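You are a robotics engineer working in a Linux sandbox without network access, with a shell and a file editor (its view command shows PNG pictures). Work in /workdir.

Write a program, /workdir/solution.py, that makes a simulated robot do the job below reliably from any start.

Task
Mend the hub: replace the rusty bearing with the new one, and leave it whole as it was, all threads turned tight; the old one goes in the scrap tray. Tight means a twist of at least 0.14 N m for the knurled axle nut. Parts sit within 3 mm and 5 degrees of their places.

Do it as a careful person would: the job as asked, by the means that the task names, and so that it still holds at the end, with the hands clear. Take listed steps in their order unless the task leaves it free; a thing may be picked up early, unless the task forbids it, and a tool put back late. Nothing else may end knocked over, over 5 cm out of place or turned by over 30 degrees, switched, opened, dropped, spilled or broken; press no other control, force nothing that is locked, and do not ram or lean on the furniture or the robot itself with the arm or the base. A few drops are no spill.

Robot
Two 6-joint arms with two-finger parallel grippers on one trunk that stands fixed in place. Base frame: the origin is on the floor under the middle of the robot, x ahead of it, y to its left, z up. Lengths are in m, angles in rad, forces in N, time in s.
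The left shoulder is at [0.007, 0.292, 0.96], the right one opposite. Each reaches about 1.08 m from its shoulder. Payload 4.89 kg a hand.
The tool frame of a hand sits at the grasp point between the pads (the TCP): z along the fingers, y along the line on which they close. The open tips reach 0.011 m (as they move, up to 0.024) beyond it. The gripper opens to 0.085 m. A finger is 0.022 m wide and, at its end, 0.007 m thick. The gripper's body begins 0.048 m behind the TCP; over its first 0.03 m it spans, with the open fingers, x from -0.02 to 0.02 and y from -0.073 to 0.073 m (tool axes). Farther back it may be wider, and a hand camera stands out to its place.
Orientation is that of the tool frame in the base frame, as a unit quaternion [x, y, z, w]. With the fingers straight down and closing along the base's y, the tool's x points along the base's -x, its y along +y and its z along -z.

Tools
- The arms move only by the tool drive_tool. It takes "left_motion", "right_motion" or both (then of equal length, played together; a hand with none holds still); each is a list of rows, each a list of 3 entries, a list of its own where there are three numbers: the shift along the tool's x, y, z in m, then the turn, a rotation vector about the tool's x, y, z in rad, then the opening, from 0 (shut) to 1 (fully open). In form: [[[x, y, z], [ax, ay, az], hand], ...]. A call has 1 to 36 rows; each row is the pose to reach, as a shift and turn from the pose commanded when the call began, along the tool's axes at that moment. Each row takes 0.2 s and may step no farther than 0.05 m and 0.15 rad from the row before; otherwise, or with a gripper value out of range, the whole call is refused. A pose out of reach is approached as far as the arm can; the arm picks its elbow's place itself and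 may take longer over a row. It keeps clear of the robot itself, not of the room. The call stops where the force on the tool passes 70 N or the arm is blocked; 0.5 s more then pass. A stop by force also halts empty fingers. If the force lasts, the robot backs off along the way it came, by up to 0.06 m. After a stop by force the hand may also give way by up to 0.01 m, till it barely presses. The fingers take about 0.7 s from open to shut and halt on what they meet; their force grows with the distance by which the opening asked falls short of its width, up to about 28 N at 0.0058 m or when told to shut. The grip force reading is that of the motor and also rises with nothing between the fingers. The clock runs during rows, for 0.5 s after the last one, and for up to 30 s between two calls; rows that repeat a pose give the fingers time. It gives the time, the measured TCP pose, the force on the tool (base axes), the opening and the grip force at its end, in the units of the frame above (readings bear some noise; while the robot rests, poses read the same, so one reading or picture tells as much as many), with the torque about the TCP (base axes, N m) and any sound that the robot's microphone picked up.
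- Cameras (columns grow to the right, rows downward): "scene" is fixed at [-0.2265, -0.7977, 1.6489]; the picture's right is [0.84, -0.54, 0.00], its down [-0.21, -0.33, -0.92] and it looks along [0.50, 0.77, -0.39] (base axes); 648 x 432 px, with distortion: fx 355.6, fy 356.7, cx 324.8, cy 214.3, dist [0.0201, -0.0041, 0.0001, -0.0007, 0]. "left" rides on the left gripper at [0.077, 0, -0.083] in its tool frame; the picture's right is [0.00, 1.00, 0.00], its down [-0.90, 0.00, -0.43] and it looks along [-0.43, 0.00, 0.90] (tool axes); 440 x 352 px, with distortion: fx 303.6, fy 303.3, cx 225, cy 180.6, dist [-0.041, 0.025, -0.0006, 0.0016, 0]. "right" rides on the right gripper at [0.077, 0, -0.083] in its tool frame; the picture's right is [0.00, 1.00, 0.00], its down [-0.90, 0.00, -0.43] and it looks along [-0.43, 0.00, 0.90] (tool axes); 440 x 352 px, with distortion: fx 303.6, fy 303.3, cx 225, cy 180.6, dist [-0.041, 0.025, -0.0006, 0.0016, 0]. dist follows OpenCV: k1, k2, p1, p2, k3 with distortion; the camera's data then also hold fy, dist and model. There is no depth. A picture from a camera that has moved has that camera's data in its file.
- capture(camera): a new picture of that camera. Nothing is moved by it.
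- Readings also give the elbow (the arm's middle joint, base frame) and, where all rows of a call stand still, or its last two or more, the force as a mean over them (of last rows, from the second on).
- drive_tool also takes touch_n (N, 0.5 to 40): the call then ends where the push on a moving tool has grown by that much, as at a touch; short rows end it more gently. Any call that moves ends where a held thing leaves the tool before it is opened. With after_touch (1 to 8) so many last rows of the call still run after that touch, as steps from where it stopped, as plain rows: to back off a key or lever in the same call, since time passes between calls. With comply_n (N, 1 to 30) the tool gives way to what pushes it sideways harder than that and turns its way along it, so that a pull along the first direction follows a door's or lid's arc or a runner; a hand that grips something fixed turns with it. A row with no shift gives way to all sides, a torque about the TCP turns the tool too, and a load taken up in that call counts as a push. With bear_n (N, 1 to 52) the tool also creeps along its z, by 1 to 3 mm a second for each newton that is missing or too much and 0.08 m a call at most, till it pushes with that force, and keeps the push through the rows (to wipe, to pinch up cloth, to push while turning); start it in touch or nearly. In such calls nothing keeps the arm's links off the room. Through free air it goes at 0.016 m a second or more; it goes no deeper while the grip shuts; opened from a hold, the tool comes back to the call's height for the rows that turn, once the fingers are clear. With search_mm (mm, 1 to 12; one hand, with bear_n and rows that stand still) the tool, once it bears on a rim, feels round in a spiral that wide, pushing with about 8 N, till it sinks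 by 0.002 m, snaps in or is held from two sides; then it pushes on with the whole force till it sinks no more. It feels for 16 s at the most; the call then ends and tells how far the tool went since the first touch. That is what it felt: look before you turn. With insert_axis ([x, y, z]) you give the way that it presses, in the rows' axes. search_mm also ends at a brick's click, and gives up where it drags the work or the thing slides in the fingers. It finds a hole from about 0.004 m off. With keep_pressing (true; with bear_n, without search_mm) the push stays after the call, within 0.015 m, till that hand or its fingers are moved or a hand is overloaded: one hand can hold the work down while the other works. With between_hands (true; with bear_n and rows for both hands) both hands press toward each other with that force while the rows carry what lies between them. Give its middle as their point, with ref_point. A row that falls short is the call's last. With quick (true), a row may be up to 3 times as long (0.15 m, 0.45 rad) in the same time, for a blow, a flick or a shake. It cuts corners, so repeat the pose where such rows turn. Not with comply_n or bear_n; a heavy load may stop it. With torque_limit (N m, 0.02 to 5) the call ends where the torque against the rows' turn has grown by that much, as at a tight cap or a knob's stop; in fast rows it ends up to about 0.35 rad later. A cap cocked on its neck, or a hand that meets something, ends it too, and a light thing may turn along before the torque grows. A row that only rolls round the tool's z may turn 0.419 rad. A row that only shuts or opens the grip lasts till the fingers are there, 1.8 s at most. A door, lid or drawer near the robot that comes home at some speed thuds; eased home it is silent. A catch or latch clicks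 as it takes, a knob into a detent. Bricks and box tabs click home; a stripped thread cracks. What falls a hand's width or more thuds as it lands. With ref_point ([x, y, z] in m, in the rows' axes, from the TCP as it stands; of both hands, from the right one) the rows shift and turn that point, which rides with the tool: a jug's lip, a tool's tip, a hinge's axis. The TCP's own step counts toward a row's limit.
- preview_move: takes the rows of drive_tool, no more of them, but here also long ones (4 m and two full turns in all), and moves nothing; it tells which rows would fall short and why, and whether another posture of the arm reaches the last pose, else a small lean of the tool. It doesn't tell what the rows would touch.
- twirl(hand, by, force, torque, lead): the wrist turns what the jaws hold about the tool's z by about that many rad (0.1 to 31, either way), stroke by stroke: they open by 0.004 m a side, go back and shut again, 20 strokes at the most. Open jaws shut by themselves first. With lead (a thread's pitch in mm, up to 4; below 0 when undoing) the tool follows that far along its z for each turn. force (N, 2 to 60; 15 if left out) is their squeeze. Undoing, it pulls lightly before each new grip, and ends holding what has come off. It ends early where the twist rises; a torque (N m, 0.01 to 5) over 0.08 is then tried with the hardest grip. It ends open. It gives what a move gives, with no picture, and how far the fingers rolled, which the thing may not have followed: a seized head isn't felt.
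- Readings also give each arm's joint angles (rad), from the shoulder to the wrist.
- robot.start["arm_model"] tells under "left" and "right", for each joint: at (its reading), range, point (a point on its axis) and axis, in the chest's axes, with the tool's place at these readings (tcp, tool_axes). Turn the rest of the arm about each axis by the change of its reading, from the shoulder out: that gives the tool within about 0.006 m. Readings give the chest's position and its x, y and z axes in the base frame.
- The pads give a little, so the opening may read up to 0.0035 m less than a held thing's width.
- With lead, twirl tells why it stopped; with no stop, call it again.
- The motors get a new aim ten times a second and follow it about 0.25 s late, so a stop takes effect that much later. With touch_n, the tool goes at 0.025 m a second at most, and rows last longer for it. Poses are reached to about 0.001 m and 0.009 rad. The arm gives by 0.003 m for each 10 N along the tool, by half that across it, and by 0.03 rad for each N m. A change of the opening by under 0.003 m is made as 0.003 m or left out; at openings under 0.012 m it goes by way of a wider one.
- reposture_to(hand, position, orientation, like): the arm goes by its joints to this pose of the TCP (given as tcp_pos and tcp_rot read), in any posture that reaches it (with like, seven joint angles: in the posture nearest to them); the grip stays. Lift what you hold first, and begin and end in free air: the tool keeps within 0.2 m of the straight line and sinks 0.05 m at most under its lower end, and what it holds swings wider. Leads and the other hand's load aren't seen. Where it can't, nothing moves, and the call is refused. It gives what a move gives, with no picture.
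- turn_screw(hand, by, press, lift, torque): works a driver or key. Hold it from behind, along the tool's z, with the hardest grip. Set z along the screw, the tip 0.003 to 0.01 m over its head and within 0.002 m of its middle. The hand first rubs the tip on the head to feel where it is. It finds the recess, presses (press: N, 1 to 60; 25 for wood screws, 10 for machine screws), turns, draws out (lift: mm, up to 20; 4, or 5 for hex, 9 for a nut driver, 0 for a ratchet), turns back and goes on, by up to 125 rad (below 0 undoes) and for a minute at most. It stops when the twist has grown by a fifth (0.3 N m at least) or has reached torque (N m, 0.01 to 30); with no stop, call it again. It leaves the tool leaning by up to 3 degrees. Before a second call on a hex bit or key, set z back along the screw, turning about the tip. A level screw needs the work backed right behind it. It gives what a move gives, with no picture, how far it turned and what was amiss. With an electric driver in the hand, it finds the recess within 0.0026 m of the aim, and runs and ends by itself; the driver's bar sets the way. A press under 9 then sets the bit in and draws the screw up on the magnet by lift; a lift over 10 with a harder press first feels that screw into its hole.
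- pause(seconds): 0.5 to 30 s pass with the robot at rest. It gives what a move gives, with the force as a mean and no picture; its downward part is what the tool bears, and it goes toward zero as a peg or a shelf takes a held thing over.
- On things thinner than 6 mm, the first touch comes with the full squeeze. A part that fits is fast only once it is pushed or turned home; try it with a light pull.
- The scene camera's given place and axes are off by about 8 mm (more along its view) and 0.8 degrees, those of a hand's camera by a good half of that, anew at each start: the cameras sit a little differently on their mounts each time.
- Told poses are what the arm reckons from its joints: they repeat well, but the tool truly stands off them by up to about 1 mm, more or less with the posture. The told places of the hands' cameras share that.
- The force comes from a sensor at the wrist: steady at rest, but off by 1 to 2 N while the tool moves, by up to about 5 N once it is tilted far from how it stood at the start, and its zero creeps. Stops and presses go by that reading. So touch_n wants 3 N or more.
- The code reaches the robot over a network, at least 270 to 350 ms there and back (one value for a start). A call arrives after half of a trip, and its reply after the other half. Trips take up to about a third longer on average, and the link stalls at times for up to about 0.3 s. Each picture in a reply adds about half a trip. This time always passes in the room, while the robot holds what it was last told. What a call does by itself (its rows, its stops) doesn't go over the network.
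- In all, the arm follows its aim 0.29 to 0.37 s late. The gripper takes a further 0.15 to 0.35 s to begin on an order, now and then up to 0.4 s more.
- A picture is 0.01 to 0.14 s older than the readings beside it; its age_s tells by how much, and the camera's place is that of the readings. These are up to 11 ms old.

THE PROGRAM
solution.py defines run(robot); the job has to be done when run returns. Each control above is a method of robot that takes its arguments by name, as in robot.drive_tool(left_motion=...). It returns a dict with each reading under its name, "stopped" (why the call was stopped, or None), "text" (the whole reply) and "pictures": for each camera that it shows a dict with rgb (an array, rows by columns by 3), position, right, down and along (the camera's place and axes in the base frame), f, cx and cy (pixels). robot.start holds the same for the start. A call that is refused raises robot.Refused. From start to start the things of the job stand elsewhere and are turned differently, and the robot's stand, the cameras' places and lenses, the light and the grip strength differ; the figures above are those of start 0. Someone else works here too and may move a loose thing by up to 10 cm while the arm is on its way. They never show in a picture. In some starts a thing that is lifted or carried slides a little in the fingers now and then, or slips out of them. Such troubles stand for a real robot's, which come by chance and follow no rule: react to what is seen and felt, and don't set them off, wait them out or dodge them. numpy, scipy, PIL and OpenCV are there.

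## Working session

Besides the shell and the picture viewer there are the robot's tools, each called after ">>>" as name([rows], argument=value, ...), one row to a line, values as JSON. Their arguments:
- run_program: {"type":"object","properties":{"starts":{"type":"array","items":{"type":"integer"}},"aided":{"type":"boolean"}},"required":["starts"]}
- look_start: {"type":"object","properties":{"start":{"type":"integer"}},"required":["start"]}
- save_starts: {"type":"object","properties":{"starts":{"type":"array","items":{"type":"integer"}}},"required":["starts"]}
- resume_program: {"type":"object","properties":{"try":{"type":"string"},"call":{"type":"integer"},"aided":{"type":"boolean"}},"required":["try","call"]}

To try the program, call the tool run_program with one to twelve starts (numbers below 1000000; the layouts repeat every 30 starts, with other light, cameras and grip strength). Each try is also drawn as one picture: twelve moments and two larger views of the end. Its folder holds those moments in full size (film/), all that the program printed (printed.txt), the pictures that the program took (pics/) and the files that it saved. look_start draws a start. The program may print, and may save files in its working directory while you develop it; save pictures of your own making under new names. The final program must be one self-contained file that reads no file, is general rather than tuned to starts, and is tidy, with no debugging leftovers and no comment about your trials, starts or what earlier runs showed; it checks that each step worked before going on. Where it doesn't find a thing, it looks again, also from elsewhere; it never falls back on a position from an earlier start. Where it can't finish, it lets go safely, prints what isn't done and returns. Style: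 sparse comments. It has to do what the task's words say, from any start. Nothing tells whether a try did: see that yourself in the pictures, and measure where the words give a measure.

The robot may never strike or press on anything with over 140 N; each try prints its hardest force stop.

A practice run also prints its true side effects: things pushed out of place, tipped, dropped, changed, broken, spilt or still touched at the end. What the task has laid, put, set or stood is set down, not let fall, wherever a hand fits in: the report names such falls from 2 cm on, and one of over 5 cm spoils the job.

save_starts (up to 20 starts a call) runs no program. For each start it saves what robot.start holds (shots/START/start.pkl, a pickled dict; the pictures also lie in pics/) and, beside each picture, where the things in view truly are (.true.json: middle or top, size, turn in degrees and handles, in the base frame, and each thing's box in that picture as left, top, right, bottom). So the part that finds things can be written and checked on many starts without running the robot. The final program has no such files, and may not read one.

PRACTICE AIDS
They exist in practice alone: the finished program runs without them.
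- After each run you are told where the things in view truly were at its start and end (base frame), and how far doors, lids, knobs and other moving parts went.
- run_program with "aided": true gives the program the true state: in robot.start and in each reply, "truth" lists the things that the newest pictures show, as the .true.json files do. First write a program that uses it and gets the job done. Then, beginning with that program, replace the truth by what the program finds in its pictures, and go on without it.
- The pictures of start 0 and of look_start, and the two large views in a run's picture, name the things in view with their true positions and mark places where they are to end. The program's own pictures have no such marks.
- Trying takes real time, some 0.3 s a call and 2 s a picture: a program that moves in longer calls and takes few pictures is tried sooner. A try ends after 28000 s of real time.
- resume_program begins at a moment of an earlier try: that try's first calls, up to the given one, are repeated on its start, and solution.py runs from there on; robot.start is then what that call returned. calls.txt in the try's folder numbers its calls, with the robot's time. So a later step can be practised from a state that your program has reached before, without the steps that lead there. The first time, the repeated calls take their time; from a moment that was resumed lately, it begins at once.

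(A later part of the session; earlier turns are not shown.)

```bash
cd /workdir && grep -v "= judge\|capture\|preview" runs/016_start14/log.txt | cut -c1-260 | head -230
```

```text
   0.0  survey
   4.3    find_hub
   6.9    = find_hub view cpu 4.3
   6.9    calibrate (view) height_known=False
  31.0    = calibrate (view, view, view, view, view, view) cpu 1.1
  31.0    map_top
  40.2    feel_top
  48.4      #24 drive_tool {'touch_n': 4} p [0.5197, -0.18, 0.8738] F [0.2, 0.2, 0.7] Tz -0.01 w 0.0 stopped in row 10 (right hand): TOUCH's line, as far along as the tool got
  48.4    = feel_top 0.8502 cpu 0.0
  48.4    locate scrap tray
  54.5      inspect scrap tray [ 0.6834 -0.3016  0.8612] 0
  59.4      = inspect <scrap tray [ 0.6811 -0.2999  0.8502] tilt 0.00 G> cpu 0.2
  59.4    = locate <scrap tray [ 0.6811 -0.2999  0.8502] tilt 0.00 G> cpu 0.3
  59.4    locate new bearing
  62.1      inspect new bearing [0.6669 0.0693 0.8554] 0
  67.5      = inspect <new bearing [0.6658 0.0656 0.8524] tilt 0.37 err_mm [1.9 0.2 2.3]> cpu 3.1
  67.5    = locate <new bearing [0.6658 0.0656 0.8524] tilt 0.37 err_mm [1.9 0.2 2.3]> cpu 3.1
  67.5  until axle nut fn fn
  67.5    use right
  67.5    locate axle nut
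  67.5      inspect axle nut [ 0.6399 -0.1099  0.9862]
  75.1      = inspect <axle nut [ 0.6407 -0.1101  0.9785] tilt 0.08 err_mm [ 0.2  0.1 -0.5]> cpu 1.4
  75.1    = locate <axle nut [ 0.6407 -0.1101  0.9785] tilt 0.08 err_mm [ 0.2  0.1 -0.5]> cpu 1.4
  75.1    park <axle nut [ 0.6407 -0.1101  0.9785] tilt 0.08 err_mm [ 0.2  0.1 -0.5]>
  75.1      unscrew <axle nut [ 0.6407 -0.1101  0.9785] tilt 0.08 err_mm [ 0.2  0.1 -0.5]>
  75.1        reach_round <axle nut [ 0.6407 -0.1101  0.9785] tilt 0.08 err_mm [ 0.2  0.1 -0.5]>
  75.1          grip_for right <axle nut [ 0.6407 -0.1101  0.9785] tilt 0.08 err_mm [ 0.2  0.1 -0.5]> (0)
  75.1          = grip_for ([ 0.6389 -0.1094  1.0037], R(z=[ 0.07 -0.03 -1.  ] y=[ 0.03  1.   -0.03]), 0.0430) cpu 0.0
  82.8          #44 drive_tool {'touch_n': 6} p [0.6383, -0.1097, 1.0083] F [-0.2, 0.5, 0.6] Tz 0.01 w 0.0432 
 152.3        #50 twirl {'by': -25, 'force': 30, 'lead': -1.75} p [0.6388, -0.1097, 1.0072] F [0.1, 0.3, 0.6] Tz -0.02 w 0.0432 fingers rolled: -12.409 | strokes: 6
 152.3    use right
 152.3    locate axle nut
 152.3      inspect axle nut [ 0.6402 -0.1099  0.9855]
 162.0      = inspect <axle nut [ 0.6404 -0.1103  0.9827] tilt 0.06 err_mm [ 0.  -0.2  0.6]> cpu 1.3
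 162.0    = locate <axle nut [ 0.6404 -0.1103  0.9827] tilt 0.06 err_mm [ 0.  -0.2  0.6]> cpu 1.3
 162.0    park <axle nut [ 0.6404 -0.1103  0.9827] tilt 0.06 err_mm [ 0.  -0.2  0.6]>
 162.0      unscrew <axle nut [ 0.6404 -0.1103  0.9827] tilt 0.06 err_mm [ 0.  -0.2  0.6]>
 162.0        reach_round <axle nut [ 0.6404 -0.1103  0.9827] tilt 0.06 err_mm [ 0.  -0.2  0.6]>
 162.0          grip_for right <axle nut [ 0.6404 -0.1103  0.9827] tilt 0.06 err_mm [ 0.  -0.2  0.6]> (0)
 162.0          = grip_for ([ 0.6389 -0.1099  1.0079], R(z=[ 0.06 -0.01 -1.  ] y=[ 0.07  1.   -0.01]), 0.0430) cpu 0.0
 169.6          #59 drive_tool {'touch_n': 6} p [0.6392, -0.11, 1.0124] F [0.2, 0.3, 0.6] Tz 0.0 w 0.0435 
 240.7        #61 twirl {'by': -25, 'force': 30, 'lead': -1.75} p [0.6389, -0.1098, 1.0123] F [0.2, 0.2, 0.3] Tz -0.01 w 0.0432 fingers rolled: -15.533 | strokes: 6
 240.7    use right
 240.7    locate axle nut
 240.7      inspect axle nut [ 0.64   -0.1102  0.9896]
 250.0      = inspect <axle nut [ 0.6397 -0.1098  0.9872] tilt 0.00 err_mm [-0.3  0.2  1.2]> cpu 1.2
 250.0    = locate <axle nut [ 0.6397 -0.1098  0.9872] tilt 0.00 err_mm [-0.3  0.2  1.2]> cpu 1.2
 250.0    park <axle nut [ 0.6397 -0.1098  0.9872] tilt 0.00 err_mm [-0.3  0.2  1.2]>
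 250.0      unscrew <axle nut [ 0.6397 -0.1098  0.9872] tilt 0.00 err_mm [-0.3  0.2  1.2]>
 250.0        reach_round <axle nut [ 0.6397 -0.1098  0.9872] tilt 0.00 err_mm [-0.3  0.2  1.2]>
 250.0          grip_for right <axle nut [ 0.6397 -0.1098  0.9872] tilt 0.00 err_mm [-0.3  0.2  1.2]> (0)
 250.0          = grip_for ([ 0.6397 -0.1098  1.0124], R(z=[ 0.  0. -1.] y=[0. 1. 0.]), 0.0430) cpu 0.0
 257.4          #70 drive_tool {'touch_n': 6} p [0.6397, -0.1098, 1.0166] F [0.0, 0.0, 0.6] Tz 0.0 w 0.0432 
 311.1        #72 twirl {'by': -25, 'force': 30, 'lead': -1.75} p [0.6405, -0.1097, 1.0213] F [-0.1, -0.1, -0.4] Tz -0.01 w 0.0289 fingers rolled: -12.392 | strokes: 5 | stopped: it has come off its thread and is still held
 311.1        lift_off
 312.7          #73 drive_tool {'touch_n': 9} p [0.6407, -0.1094, 1.0276] F [-0.1, -0.1, -0.6] Tz -0.02 w 0.0289 
 312.7      put_aside
 312.7        pose_for [ 0.5199 -0.1799  0.8502]
 312.7        = pose_for ([ 0.5199 -0.18    0.8764], R(z=[ 0.    0.01 -1.  ] y=[-0.08  1.    0.01])) cpu 0.0
 312.7        lower ([ 0.5199 -0.18    0.8764], R(z=[ 0.    0.01 -1.  ] y=[-0.08  1.    0.01]))
 325.9          #78 drive_tool {'touch_n': 4} p [0.5198, -0.1796, 0.8767] F [-0.1, 0.1, 0.8] Tz 0.0 w 0.0289 stopped in row 16 (right hand): TOUCH's line, as far along as the tool got
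 325.9          let_go
 327.4        = lower True cpu 0.0
 327.4    use right
 327.4    locate axle nut
 327.4      inspect axle nut [ 0.5199 -0.1794  0.8572]
 333.7      = inspect <axle nut [ 0.5207 -0.1795  0.8502] tilt 0.00 G err_mm [ 0.7 -0.5  0.2]> cpu 0.3
 333.7    = locate <axle nut [ 0.5207 -0.1795  0.8502] tilt 0.00 G err_mm [ 0.7 -0.5  0.2]> cpu 0.3
 333.7  until dust cover fn fn
 333.7    use right
 333.7    locate dust cover
 333.7      inspect dust cover [ 0.6399 -0.1099  0.9727]
 338.2      = inspect <dust cover [ 0.6398 -0.1099  0.9682] tilt 0.00 err_mm [-0.2  0.1  1.7]> cpu 1.2
 338.2    = locate <dust cover [ 0.6398 -0.1099  0.9682] tilt 0.00 err_mm [-0.2  0.1  1.7]> cpu 1.2
 338.2    park <dust cover [ 0.6398 -0.1099  0.9682] tilt 0.00 err_mm [-0.2  0.1  1.7]>
 338.2      take <dust cover [ 0.6398 -0.1099  0.9682] tilt 0.00 err_mm [-0.2  0.1  1.7]> (0)
 338.2        reach_round <dust cover [ 0.6398 -0.1099  0.9682] tilt 0.00 err_mm [-0.2  0.1  1.7]> (0)
 338.2          grip_for right <dust cover [ 0.6398 -0.1099  0.9682] tilt 0.00 err_mm [-0.2  0.1  1.7]> (0)
 338.2          = grip_for ([ 0.6398 -0.1099  0.9927], R(z=[ 0.  0. -1.] y=[0. 1. 0.]), 0.0510) cpu 0.0
 344.9          #91 drive_tool {'touch_n': 6} p [0.6406, -0.1099, 0.9965] F [0.1, 0.2, 0.5] Tz 0.0 w 0.0513 
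 352.8        lift_off
 356.3          #98 drive_tool {'touch_n': 9} p [0.6403, -0.1101, 1.0269] F [0.6, 0.0, 0.2] Tz 0.0 w 0.0367 
 356.3      put_aside
 356.3        pose_for [ 0.5199 -0.0399  0.8502]
 356.3        = pose_for ([ 0.5204 -0.0399  0.8746], R(z=[ 0.  0. -1.] y=[0. 1. 0.])) cpu 0.0
 356.3        lower ([ 0.5204 -0.0399  0.8746], R(z=[ 0.  0. -1.] y=[0. 1. 0.]))
 364.9          #102 drive_tool {'touch_n': 4} p [0.5207, -0.0401, 0.8756] F [0.2, 0.2, 0.7] Tz 0.01 w 0.0367 stopped in row 17 (right hand): TOUCH's line, as far along as the tool got
 364.9          let_go
 366.4        = lower True cpu 0.0
 366.4    use right
 366.4    locate dust cover
 366.4      inspect dust cover [ 0.5201 -0.0401  0.8557]
 372.6      = inspect <dust cover [ 0.5208 -0.0402  0.8502] tilt 0.00 G err_mm [ 0.8 -0.2 -0.3]> cpu 0.3
 372.6    = locate <dust cover [ 0.5208 -0.0402  0.8502] tilt 0.00 G err_mm [ 0.8 -0.2 -0.3]> cpu 0.3
 372.6  until hub shell fn fn
 372.6    use right
 372.6    locate hub shell
 372.6      inspect hub shell [ 0.6399 -0.1099  0.9322]
 377.2      = inspect <hub shell [ 0.6398 -0.1103  0.8971] tilt 0.01 err_mm [-0.1 -0.   0.1]> cpu 0.7
 377.2    = locate <hub shell [ 0.6398 -0.1103  0.8971] tilt 0.01 err_mm [-0.1 -0.   0.1]> cpu 0.7
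 377.2    park <hub shell [ 0.6398 -0.1103  0.8971] tilt 0.01 err_mm [-0.1 -0.   0.1]>
 377.2      take <hub shell [ 0.6398 -0.1103  0.8971] tilt 0.01 err_mm [-0.1 -0.   0.1]> (0)
 377.2        reach_round <hub shell [ 0.6398 -0.1103  0.8971] tilt 0.01 err_mm [-0.1 -0.   0.1]> (0)
 377.2          grip_for right <hub shell [ 0.6398 -0.1103  0.8971] tilt 0.01 err_mm [-0.1 -0.   0.1]> (0)
 377.2          = grip_for ([ 0.64   -0.1097  0.9808], R(z=[-0.   -0.01 -1.  ] y=[ 0.04  1.   -0.01]), 0.0560) cpu 0.0
 385.2          #116 drive_tool {'touch_n': 6} p [0.6403, -0.1097, 0.9843] F [0.1, -0.5, 0.5] Tz 0.0 w 0.0559 
 388.5        lift_off
 396.4          #119 drive_tool {'touch_n': 9} p [0.6408, -0.1098, 1.0845] F [0.1, 0.1, -1.5] Tz -0.01 w 0.0421 
 396.4      put_aside
 396.4        pose_for [ 0.5199 -0.2599  0.8502]
 396.4        = pose_for ([ 0.5201 -0.2599  0.9338], R(z=[ 0. -0. -1.] y=[ 0.  1. -0.])) cpu 0.0
 396.4        lower ([ 0.5201 -0.2599  0.9338], R(z=[ 0. -0. -1.] y=[ 0.  1. -0.]))
 406.9          #123 drive_tool {'touch_n': 4} p [0.5207, -0.2604, 0.9342] F [-0.4, 0.0, 1.4] Tz -0.01 w 0.0421 stopped in row 17 (right hand): TOUCH's line, as far along as the tool got
 406.9          let_go
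 408.4        = lower True cpu 0.0
 408.4    use right
 408.4    locate hub shell
 408.4      inspect hub shell [ 0.52   -0.2604  0.8852]
 413.5      = inspect <hub shell [ 0.52   -0.2597  0.8502] tilt 0.00 G err_mm [-0.  -0.7  0.2]> cpu 0.2
 413.5    = locate <hub shell [ 0.52   -0.2597  0.8502] tilt 0.00 G err_mm [-0.  -0.7  0.2]> cpu 0.2
 413.5  until spacer sleeve fn fn
 413.5    use right
 413.5    locate spacer sleeve
 413.5      inspect spacer sleeve [ 0.6399 -0.1099  0.9312]
 419.6      = inspect <spacer sleeve [ 0.6398 -0.1099  0.9066] tilt 0.00 err_mm [-0.2  0.1  0.6]> cpu 0.8
 419.6    = locate <spacer sleeve [ 0.6398 -0.1099  0.9066] tilt 0.00 err_mm [-0.2  0.1  0.6]> cpu 0.8
 419.6    park <spacer sleeve [ 0.6398 -0.1099  0.9066] tilt 0.00 err_mm [-0.2  0.1  0.6]>
 419.6      take <spacer sleeve [ 0.6398 -0.1099  0.9066] tilt 0.00 err_mm [-0.2  0.1  0.6]> (0)
 419.6        reach_round <spacer sleeve [ 0.6398 -0.1099  0.9066] tilt 0.00 err_mm [-0.2  0.1  0.6]> (0)
 419.6          grip_for right <spacer sleeve [ 0.6398 -0.1099  0.9066] tilt 0.00 err_mm [-0.2  0.1  0.6]> (0)
 419.6          = grip_for ([ 0.6398 -0.1099  0.957 ], R(z=[ 0.  0. -1.] y=[0. 1. 0.]), 0.0330) cpu 0.1
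 428.8          #137 drive_tool {'touch_n': 6} p [0.6386, -0.1099, 0.961] F [0.2, -0.2, 0.4] Tz 0.01 w 0.0324 
 432.6        lift_off
 439.9          #141 drive_tool {'touch_n': 9} p [0.6394, -0.1098, 1.0518] F [0.2, -0.1, 0.0] Tz -0.02 w 0.0189 
 439.9      put_aside
 439.9        pose_for [0.4999 0.0401 0.8502]
 439.9        = pose_for ([0.4997 0.0401 0.9008], R(z=[ 0.  0. -1.] y=[0. 1. 0.])) cpu 0.0
 439.9        lower ([0.4997 0.0401 0.9008], R(z=[ 0.  0. -1.] y=[0. 1. 0.]))
 449.0          #145 drive_tool {'touch_n': 4} p [0.4989, 0.0406, 0.9012] F [0.0, 0.0, 1.2] Tz 0.0 w 0.0189 stopped in row 17 (right hand): TOUCH's line, as far along as the tool got
 449.0          let_go
 450.5        = lower True cpu 0.0
 450.5    use right
 450.5    locate spacer sleeve
 450.5      inspect spacer sleeve [0.4992 0.0405 0.8752]
 456.6      = inspect <spacer sleeve [0.4995 0.0406 0.8502] tilt 0.00 G err_mm [ 0.5 -0.4  0.2]> cpu 0.2
 456.6    = locate <spacer sleeve [0.4995 0.0406 0.8502] tilt 0.00 G err_mm [ 0.5 -0.4  0.2]> cpu 0.2
 456.6  until rusty bearing fn fn
 456.6    use right
 456.6    locate rusty bearing
 456.6      inspect rusty bearing [ 0.6399 -0.1099  0.9014]
 461.4      = inspect <rusty bearing [ 0.6399 -0.1098  0.8972] tilt 0.00 err_mm [-0.1  0.2  1.4]> cpu 0.4
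 461.4    = locate <rusty bearing [ 0.6399 -0.1098  0.8972] tilt 0.00 err_mm [-0.1  0.2  1.4]> cpu 0.4
 461.4    scrap <rusty bearing [ 0.6399 -0.1098  0.8972] tilt 0.00 err_mm [-0.1  0.2  1.4]>
 461.4      locate scrap tray
 461.4        inspect scrap tray [ 0.6811 -0.2999  0.8612]
 466.5        = inspect <scrap tray [ 0.6813 -0.3003  0.8502] tilt 0.00 G> cpu 0.2
 466.5      = locate <scrap tray [ 0.6813 -0.3003  0.8502] tilt 0.00 G> cpu 0.2
 466.5      take <rusty bearing [ 0.6399 -0.1098  0.8972] tilt 0.00 err_mm [-0.1  0.2  1.4]> (0.5600)
 466.5        reach_round <rusty bearing [ 0.6399 -0.1098  0.8972] tilt 0.00 err_mm [-0.1  0.2  1.4]> (0.5600)
 466.5          grip_for right <rusty bearing [ 0.6399 -0.1098  0.8972] tilt 0.00 err_mm [-0.1  0.2  1.4]> (0.5600)
 466.5          = grip_for ([ 0.6339 -0.1098  0.9233], R(z=[ 0.53  0.   -0.85] y=[0. 1. 0.]), 0.0460) cpu 0.1
 474.9          #163 drive_tool {'touch_n': 6} p [0.6339, -0.1103, 0.9268] F [0.3, 1.1, 1.2] Tz -0.11 w 0.0459 
 480.3        lift_off
 488.2          #168 drive_tool {'touch_n': 9} p [0.6332, -0.1096, 1.0281] F [0.7, 0.8, 0.5] Tz -0.1 w 0.0321 
 488.2      pose_for [ 0.6813 -0.3003  0.8542]
 488.2      = pose_for ([ 0.6757 -0.3018  0.8813], R(z=[ 0.51  0.14 -0.85] y=[-0.26  0.97  0.  ])) cpu 0.1
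 488.2      lower ([ 0.6757 -0.3018  0.8813], R(z=[ 0.51  0.14 -0.85] y=[-0.26  0.97  0.  ])) check=fn
 492.4        unmoved <scrap tray [ 0.6813 -0.3003  0.8502] tilt 0.00 G>
 492.4        = unmoved True cpu 0.0
 498.7        #174 drive_tool {'touch_n': 4} p [0.676, -0.3021, 0.8822] F [0.3, 1.1, 1.2] Tz -0.1 w 0.0321 stopped in row 16 (right hand): TOUCH's line, as far along as the tool got
 498.7        let_go
 500.4      = lower True cpu 0.1
 500.4    use right
 500.4    locate rusty bearing
 500.4      inspect rusty bearing [ 0.6816 -0.3007  0.8594]
 506.6      = inspect <rusty bearing [ 0.6814 -0.3036  0.8568] tilt 0.64 err_mm [-0.8  0.5  2. ]> cpu 2.3
 506.6    = locate <rusty bearing [ 0.6814 -0.3036  0.8568] tilt 0.64 err_mm [-0.8  0.5  2. ]> cpu 2.3
 506.6    scrap <rusty bearing [ 0.6814 -0.3036  0.8568] tilt 0.64 err_mm [-0.8  0.5  2. ]>
 506.6      locate scrap tray
 506.6        inspect scrap tray [ 0.6813 -0.3003  0.8612]
 512.6        = inspect <scrap tray [ 0.6812 -0.3002  0.8502] tilt 0.00 G> cpu 0.3
 512.6      = locate <scrap tray [ 0.6812 -0.3002  0.8502] tilt 0.00 G> cpu 0.3
 512.6      grip_for right <rusty bearing [ 0.6814 -0.3036  0.8568] tilt 0.64 err_mm [-0.8  0.5  2. ]> (0, 0.2800, 0.5600, 0.8000)
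 512.6      = grip_for ([ 0.6803 -0.2928  0.8813], R(z=[ 0.04 -0.08 -1.  ] y=[1.   0.02 0.03]), 0.0460) cpu 0.8
 512.6      take <rusty bearing [ 0.6814 -0.3036  0.8568] tilt 0.64 err_mm [-0.8  0.5  2. ]> (0, 0.2800, 0.5600, 0.8000)
 512.6        reach_round <rusty bearing [ 0.6814 -0.3036  0.8568] tilt 0.64 err_mm [-0.8  0.5  2. ]> (0, 0.2800, 0.5600, 0.8000)
 512.6          grip_for right <rusty bearing [ 0.6814 -0.3036  0.8568] tilt 0.64 err_mm [-0.8  0.5  2. ]> (0, 0.2800, 0.5600, 0.8000)
 512.6          = grip_for ([ 0.6803 -0.2928  0.8813], R(z=[ 0.04 -0.08 -1.  ] y=[1.   0.02 0.03]), 0.0460) cpu 0.8
 524.6          #189 drive_tool {'touch_n': 6} p [0.6806, -0.293, 0.8853] F [0.2, -0.6, 0.6] Tz 0.01 w 0.0464 
 532.6      pose_for [ 0.6812 -0.3002  0.8542]
 532.6      = pose_for ([ 0.6873 -0.3002  0.8802], R(z=[-0.53  0.   -0.85] y=[0. 1. 0.])) cpu 0.1
 532.6      lower ([ 0.6873 -0.3002  0.8802], R(z=[-0.53  0.   -0.85] y=[0. 1. 0.])) check=fn
 540.9        unmoved <scrap tray [ 0.6812 -0.3002  0.8502] tilt 0.00 G>
 540.9        = unmoved True cpu 0.0
 545.6        #202 drive_tool {'touch_n': 4} p [0.6873, -0.3001, 0.8891] F [-0.3, -0.9, 0.3] Tz -0.02 w 0.0313 stopped in row 9 (right hand): TOUCH's line, as far along as the tool got
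 545.6      = lower False cpu 0.1
 545.6      locate scrap tray
 545.6        inspect scrap tray [ 0.6812 -0.3002  0.8612]
 552.1        = inspect <scrap tray [ 0.6812 -0.3003  0.8502] tilt 0.00 G> cpu 0.3
 552.1      = locate <scrap tray [ 0.6812 -0.3003  0.8502] tilt 0.00 G> cpu 0.3
 552.1      pose_for [ 0.6812 -0.3003  0.8542]
 552.1      = pose_for ([ 0.6872 -0.3003  0.8802], R(z=[-0.53  0.   -0.85] y=[0. 1. 0.])) cpu 0.1
 552.1      lower ([ 0.6872 -0.3003  0.8802], R(z=[-0.53  0.   -0.85] y=[0. 1. 0.])) check=fn
 557.0        unmoved <scrap tray [ 0.6812 -0.3003  0.8502] tilt 0.00 G>
 557.0        = unmoved True cpu 0.0
 561.7        #213 drive_tool {'touch_n': 4} p [0.6881, -0.3005, 0.8893] F [0.5, -0.5, 0.6] Tz -0.01 w 0.0308 stopped in row 9 (right hand): TOUCH's line, as far along as the tool got
 561.7      = lower False cpu 0.1
 561.7      locate scrap tray
 561.7        inspect scrap tray [ 0.6812 -0.3003  0.8612]
 568.0        = inspect <scrap tray [ 0.6812 -0.3     0.8502] tilt 0.00 G> cpu 0.3
 568.0      = locate <scrap tray [ 0.6812 -0.3     0.8502] tilt 0.00 G> cpu 0.3
 568.0      pose_for [ 0.6812 -0.3     0.8542]
 568.0      = pose_for ([ 0.6873 -0.3     0.8802], R(z=[-0.53  0.   -0.85] y=[0. 1. 0.])) cpu 0.1
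 568.0      lower ([ 0.6873 -0.3     0.8802], R(z=[-0.53  0.   -0.85] y=[0. 1. 0.])) check=fn
 573.0        unmoved <scrap tray [ 0.6812 -0.3     0.8502] tilt 0.00 G>
 573.0        = unmoved True cpu 0.0
 577.6        #224 drive_tool {'touch_n': 4} p [0.6873, -0.3001, 0.8893] F [0.2, -0.4, 0.8] Tz 0.0 w 0.0308 stopped in row 9 (right hand): TOUCH's line, as far along as the tool got
 577.6      = lower False cpu 0.1
 577.6      locate scrap tray
 577.6        inspect scrap tray [ 0.6812 -0.3     0.8612]
 583.9        = inspect <scrap tray [ 0.6812 -0.3002  0.8502] tilt 0.00 G> cpu 0.3
 583.9      = locate <scrap tray [ 0.6812 -0.3002  0.8502] tilt 0.00 G> cpu 0.3
 583.9    ! scrap Mishap the tray was not reached
 583.9    PRINT Setback: the tray was not reached.
 583.9    recover
 583.9      put_aside
 583.9        pose_for [0.5399 0.1101 0.8502]
 583.9        = pose_for ([0.5459 0.1101 0.8762], R(z=[-0.53  0.   -0.85] y=[0. 1. 0.])) cpu 0.1
 583.9        lower ([0.5459 0.1101 0.8762], R(z=[-0.53  0.   -0.85] y=[0. 1. 0.]))
 593.0          #233 drive_tool {'touch_n': 4} p [0.5471, 0.1111, 0.8852] F [-0.2, -0.7, 0.4] Tz -0.01 w 0.0308 stopped in row 8 (right hand): TOUCH's line, as far along as the tool got
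```

View /workdir/runs/016_start14/film.png

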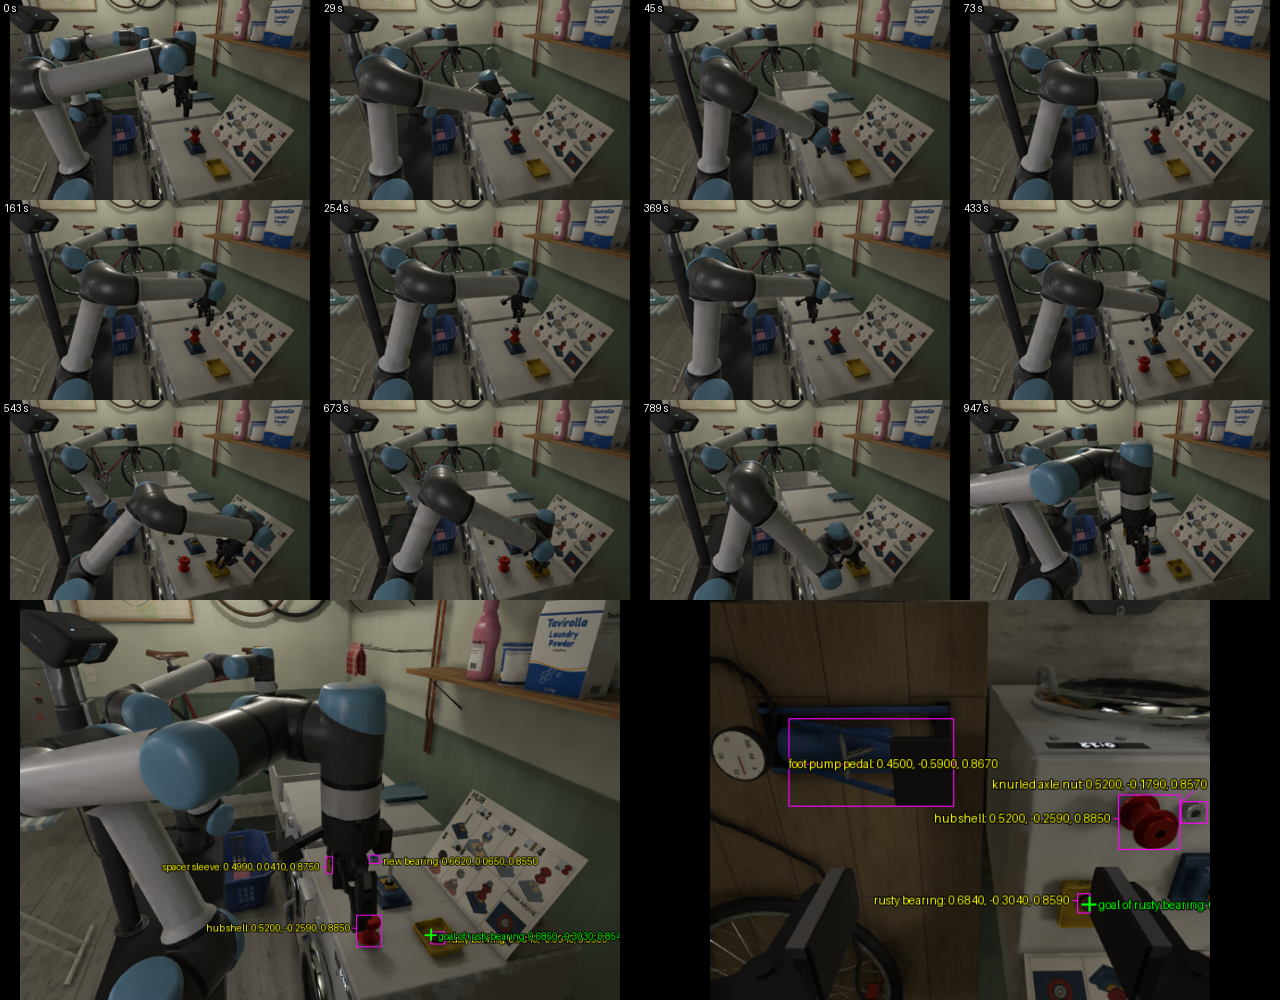

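```bash
cd /workdir && grep -n "= judge\|capture\|= inspect" runs/016_start14/log.txt | awk '$2>62 && $2<76 || $2>500 && $2<507' | cut -c1-170 | awk 'NR<12 || /capture|inspect/ || /\(0\.[5-9]/' | head -70
```

```text
28:  62.1      #33 capture 12
30:  65.6        #35 capture 13
31:  67.5        #37 capture 14
32:  67.5        = judge (0.0000, <new bearing [ 0.6399 -0.1099  0.8962] tilt 0.00 err_mm [ -22.1 -174.9   46.4]>) cpu 0.0
33:  67.5        = judge (0.7977, <new bearing [0.6646 0.0659 0.8503] tilt 0.22 err_mm [1.6 0.5 0.3]>) cpu 0.1
34:  67.5        = judge (0.0813, <new bearing [ 0.633  -0.0757  0.8502] tilt 0.00 G err_mm [ -29.  -140.7    0.4]>) cpu 0.1
35:  67.5        = judge (0.8252, <new bearing [0.6646 0.0658 0.8507] tilt 0.22 err_mm [1.5 0.4 0.8]>) cpu 0.1
36:  67.5        = judge (0.8063, <new bearing [0.6646 0.0658 0.8505] tilt 0.22 err_mm [1.5 0.4 0.6]>) cpu 0.1
37:  67.5        = judge (0.8352, <new bearing [0.6643 0.0662 0.8515] tilt 0.24 err_mm [1.3 0.5 1.6]>) cpu 0.1
38:  67.5        = judge (0.7639, <new bearing [0.6626 0.0652 0.8502] tilt 0.00 G err_mm [0.6 0.2 0.4]>) cpu 0.2
39:  67.5        = judge (0.7469, <new bearing [0.6627 0.0651 0.8502] tilt 0.00 G err_mm [0.7 0.1 0.4]>) cpu 0.2
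40:  67.5        = judge (0.8006, <new bearing [0.6647 0.0655 0.8498] tilt 0.20 err_mm [ 1.6  0.4 -0.2]>) cpu 0.1
41:  67.5        = judge (0.8523, <new bearing [0.6658 0.0652 0.852 ] tilt 0.36 err_mm [1.9 0.2 1.8]>) cpu 0.1
42:  67.5        = judge (0.8757, <new bearing [0.6655 0.0653 0.8522] tilt 0.34 err_mm [1.8 0.1 2.1]>) cpu 0.1
43:  67.5        = judge (0.8348, <new bearing [0.6643 0.0665 0.8516] tilt 0.27 err_mm [1.3 0.6 1.6]>) cpu 0.1
47:  67.5        = judge (0.7481, <new bearing [0.6633 0.0635 0.8527] tilt 0.27 err_mm [ 0.5 -0.4  2.7]>) cpu 0.1
48:  67.5        = judge (0.8205, <new bearing [0.666 0.065 0.852] tilt 0.39 err_mm [2.  0.1 1.8]>) cpu 0.1
49:  67.5        = judge (0.8295, <new bearing [0.6659 0.0653 0.8527] tilt 0.42 err_mm [1.8 0.2 2.5]>) cpu 0.1
50:  67.5        = judge (0.8832, <new bearing [0.6658 0.0656 0.8524] tilt 0.37 err_mm [1.9 0.2 2.3]>) cpu 0.1
53:  67.5        = judge (0.8371, <new bearing [0.6659 0.0651 0.8528] tilt 0.41 err_mm [1.8 0.2 2.5]>) cpu 0.1
54:  67.5        = judge (0.8381, <new bearing [0.6658 0.0653 0.8533] tilt 0.42 err_mm [1.7 0.1 3. ]>) cpu 0.1
55:  67.5        = judge (0.8697, <new bearing [0.6656 0.0656 0.8535] tilt 0.41 err_mm [1.5 0.2 3.3]>) cpu 0.1
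56:  67.5        = judge (0.8539, <new bearing [0.6647 0.0668 0.8536] tilt 0.39 err_mm [1.1 0.6 3.4]>) cpu 0.1
57:  67.5      = inspect <new bearing [0.6658 0.0656 0.8524] tilt 0.37 err_mm [1.9 0.2 2.3]> cpu 3.1
63:  73.3        #39 capture 15
64:  75.1        #41 capture 16
65:  75.1        = judge (0.9993, <axle vise [ 0.6399 -0.1098  0.8502] tilt 0.00>) cpu 0.1
74:  75.1        = judge (0.8535, <axle nut [ 0.6407 -0.1101  0.9785] tilt 0.08 err_mm [ 0.2  0.1 -0.5]>) cpu 0.0
75:  75.1        = judge (0.8222, <axle nut [ 0.6399 -0.1099  0.9789] tilt 0.00 err_mm [-0.1  0.1 -0.1]>) cpu 0.0
76:  75.1        = judge (0.8288, <axle nut [ 0.6399 -0.1099  0.9789] tilt 0.00 err_mm [-0.1  0.1 -0.1]>) cpu 0.0
77:  75.1        = judge (0.8225, <axle nut [ 0.6399 -0.1099  0.979 ] tilt 0.00 err_mm [-0.1  0.1 -0. ]>) cpu 0.0
78:  75.1        = judge (0.5294, <axle nut [ 0.6399 -0.1098  0.9897] tilt 0.00 err_mm [-0.1  0.2 10.7]>) cpu 0.0
79:  75.1        = judge (0.5452, <axle nut [ 0.6399 -0.1098  0.9899] tilt 0.00 err_mm [-0.1  0.2 10.9]>) cpu 0.0
80:  75.1        = judge (0.5189, <axle nut [ 0.6399 -0.1098  0.9899] tilt 0.00 err_mm [-0.1  0.2 10.9]>) cpu 0.0
81:  75.1        = judge (0.5303, <axle nut [ 0.6399 -0.1098  0.99  ] tilt 0.00 err_mm [-0.1  0.2 11. ]>) cpu 0.0
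82:  75.1        = judge (0.5136, <axle nut [ 0.6399 -0.1098  0.9902] tilt 0.00 err_mm [-0.1  0.2 11.2]>) cpu 0.0
87:  75.1      = inspect <axle nut [ 0.6407 -0.1101  0.9785] tilt 0.08 err_mm [ 0.2  0.1 -0.5]> cpu 1.4
360: 504.9        #178 capture 40
361: 506.6        #180 capture 41
362: 506.6        = judge (0.9205, <rusty bearing [ 0.6815 -0.2997  0.8542] tilt 0.08 err_mm [-0.4  0.9  0.4]>) cpu 0.1
363: 506.6        = judge (0.9161, <rusty bearing [ 0.6815 -0.2998  0.854 ] tilt 0.07 err_mm [-0.4  0.9  0.2]>) cpu 0.1
365: 506.6        = judge (0.9204, <rusty bearing [ 0.6816 -0.2997  0.8539] tilt 0.08 err_mm [-0.3  0.9  0.1]>) cpu 0.1
366: 506.6        = judge (0.9217, <rusty bearing [ 0.6814 -0.2996  0.8544] tilt 0.09 err_mm [-0.5  0.9  0.6]>) cpu 0.1
367: 506.6        = judge (0.5327, <rusty bearing [ 0.6816 -0.298   0.8567] tilt 0.45 err_mm [-1.   0.8  2.4]>) cpu 0.1
368: 506.6        = judge (0.7621, <rusty bearing [ 0.6807 -0.2994  0.855 ] tilt 0.24 err_mm [-0.4  0.8  1.1]>) cpu 0.1
369: 506.6        = judge (0.9177, <rusty bearing [ 0.6794 -0.3016  0.8581] tilt 0.40 err_mm [-1.2  1.   3.8]>) cpu 0.1
370: 506.6        = judge (0.9393, <rusty bearing [ 0.6812 -0.3029  0.8566] tilt 0.53 err_mm [-0.8  0.7  2.1]>) cpu 0.1
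371: 506.6        = judge (0.6851, <rusty bearing [ 0.6838 -0.3022  0.8565] tilt 0.61 err_mm [-0.6  0.6  1.7]>) cpu 0.1
372: 506.6        = judge (0.9185, <rusty bearing [ 0.6844 -0.2995  0.8544] tilt 0.47 err_mm [0.1 0.9 0.1]>) cpu 0.1
373: 506.6        = judge (0.8480, <rusty bearing [ 0.6814 -0.2971  0.8569] tilt 0.71 err_mm [-1.   0.6  1.9]>) cpu 0.1
374: 506.6        = judge (0.9024, <rusty bearing [ 0.6801 -0.2979  0.857 ] tilt 0.54 err_mm [-0.5  0.8  2.4]>) cpu 0.1
375: 506.6        = judge (0.9421, <rusty bearing [ 0.6796 -0.3002  0.8575] tilt 0.47 err_mm [-0.1  0.8  3.2]>) cpu 0.1
376: 506.6        = judge (0.9134, <rusty bearing [ 0.6796 -0.3022  0.8576] tilt 0.52 err_mm [-0.7  0.7  3.2]>) cpu 0.1
377: 506.6        = judge (0.9423, <rusty bearing [ 0.6814 -0.3036  0.8568] tilt 0.64 err_mm [-0.8  0.5  2. ]>) cpu 0.1
378: 506.6        = judge (0.8527, <rusty bearing [ 0.6856 -0.3033  0.8556] tilt 0.91 err_mm [ 0.5  0.3 -0.2]>) cpu 0.1
379: 506.6        = judge (0.8298, <rusty bearing [ 0.6863 -0.3     0.8558] tilt 0.91 err_mm [ 0.2  0.8 -0. ]>) cpu 0.1
380: 506.6        = judge (0.9210, <rusty bearing [ 0.6844 -0.2978  0.8595] tilt 0.96 err_mm [-1.2  0.7  3.4]>) cpu 0.1
382: 506.6        = judge (0.8268, <rusty bearing [ 0.6842 -0.3031  0.8585] tilt 1.01 err_mm [-0.9  0.9  2.3]>) cpu 0.1
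383: 506.6        = judge (0.8464, <rusty bearing [ 0.686  -0.3021  0.8597] tilt 1.15 err_mm [-0.4  0.7  2.8]>) cpu 0.1
384: 506.6        = judge (0.9143, <rusty bearing [ 0.6862 -0.2997  0.8594] tilt 1.17 err_mm [-0.6  0.7  2.4]>) cpu 0.1
385: 506.6        = judge (0.9079, <rusty bearing [ 0.6857 -0.2991  0.86  ] tilt 1.15 err_mm [-0.8  0.6  3.1]>) cpu 0.1
386: 506.6        = judge (0.8915, <rusty bearing [ 0.6836 -0.2975  0.861 ] tilt 1.12 err_mm [-1.8  0.3  4.3]>) cpu 0.1
387: 506.6      = inspect <rusty bearing [ 0.6814 -0.3036  0.8568] tilt 0.64 err_mm [-0.8  0.5  2. ]> cpu 2.3
```

```bash
cd /workdir && grep -v "= judge\|capture\|preview" runs/016_start14/log.txt | cut -c1-280 | awk '$1>690 && $1<708 || $1>810 && $1<832' | grep -v "  locate\|= locate\|  inspect\|  grip_for" | head -60
```

```text
 691.0        = inspect <scrap tray [ 0.6814 -0.3007  0.8502] tilt 0.00 G> cpu 0.3
 691.0      = grip_for ([ 0.6817 -0.2942  0.8862], R(z=[-0.1  -0.09 -0.99] y=[ 0.96  0.24 -0.12]), 0.0460) cpu 0.8
 691.0      take <rusty bearing [ 0.6804 -0.3031  0.8577] tilt 0.63 err_mm [-0.9 -0.   2.9]> (0, 0.2800, 0.5600, 0.8000)
 691.0        reach_round <rusty bearing [ 0.6804 -0.3031  0.8577] tilt 0.63 err_mm [-0.9 -0.   2.9]> (0, 0.2800, 0.5600, 0.8000)
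 691.0          = grip_for ([ 0.6817 -0.2942  0.8862], R(z=[-0.1  -0.09 -0.99] y=[ 0.96  0.24 -0.12]), 0.0460) cpu 0.7
 703.4          #294 drive_tool {'touch_n': 6} p [0.6819, -0.2941, 0.8899] F [-0.1, -1.3, 0.8] Tz -0.02 w 0.0464 
 706.4      ! take Mishap the rusty bearing was missed
 706.4    ! scrap Mishap the rusty bearing was missed
 706.4    PRINT Setback: the rusty bearing was missed.
 706.4    recover
 810.6        = inspect <scrap tray [ 0.6804 -0.3004  0.8502] tilt 0.00 G> cpu 0.2
 810.6      = grip_for ([ 0.6843 -0.2931  0.8815], R(z=[-0.   -0.26 -0.97] y=[-0.61  0.77 -0.21]), 0.0460) cpu 0.2
 810.6      take <rusty bearing [ 0.6807 -0.3025  0.8574] tilt 0.49 err_mm [-1.1  0.7  3. ]> (0, 0.2800, 0.5600, 0.8000)
 810.6        reach_round <rusty bearing [ 0.6807 -0.3025  0.8574] tilt 0.49 err_mm [-1.1  0.7  3. ]> (0, 0.2800, 0.5600, 0.8000)
 810.6          = grip_for ([ 0.6843 -0.2931  0.8815], R(z=[-0.   -0.26 -0.97] y=[-0.61  0.77 -0.21]), 0.0460) cpu 0.2
 821.0          #363 drive_tool {'touch_n': 6} p [0.6837, -0.293, 0.886] F [0.7, -1.0, 0.5] Tz -0.03 w 0.0459 
 824.0      ! take Mishap the rusty bearing was missed
 824.0    ! scrap Mishap the rusty bearing was missed
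 824.0    PRINT Setback: the rusty bearing was missed.
 824.0    recover
 826.2      PRINT Setback: the arm fell short.
 830.1      PRINT Setback: the arm fell short.
```

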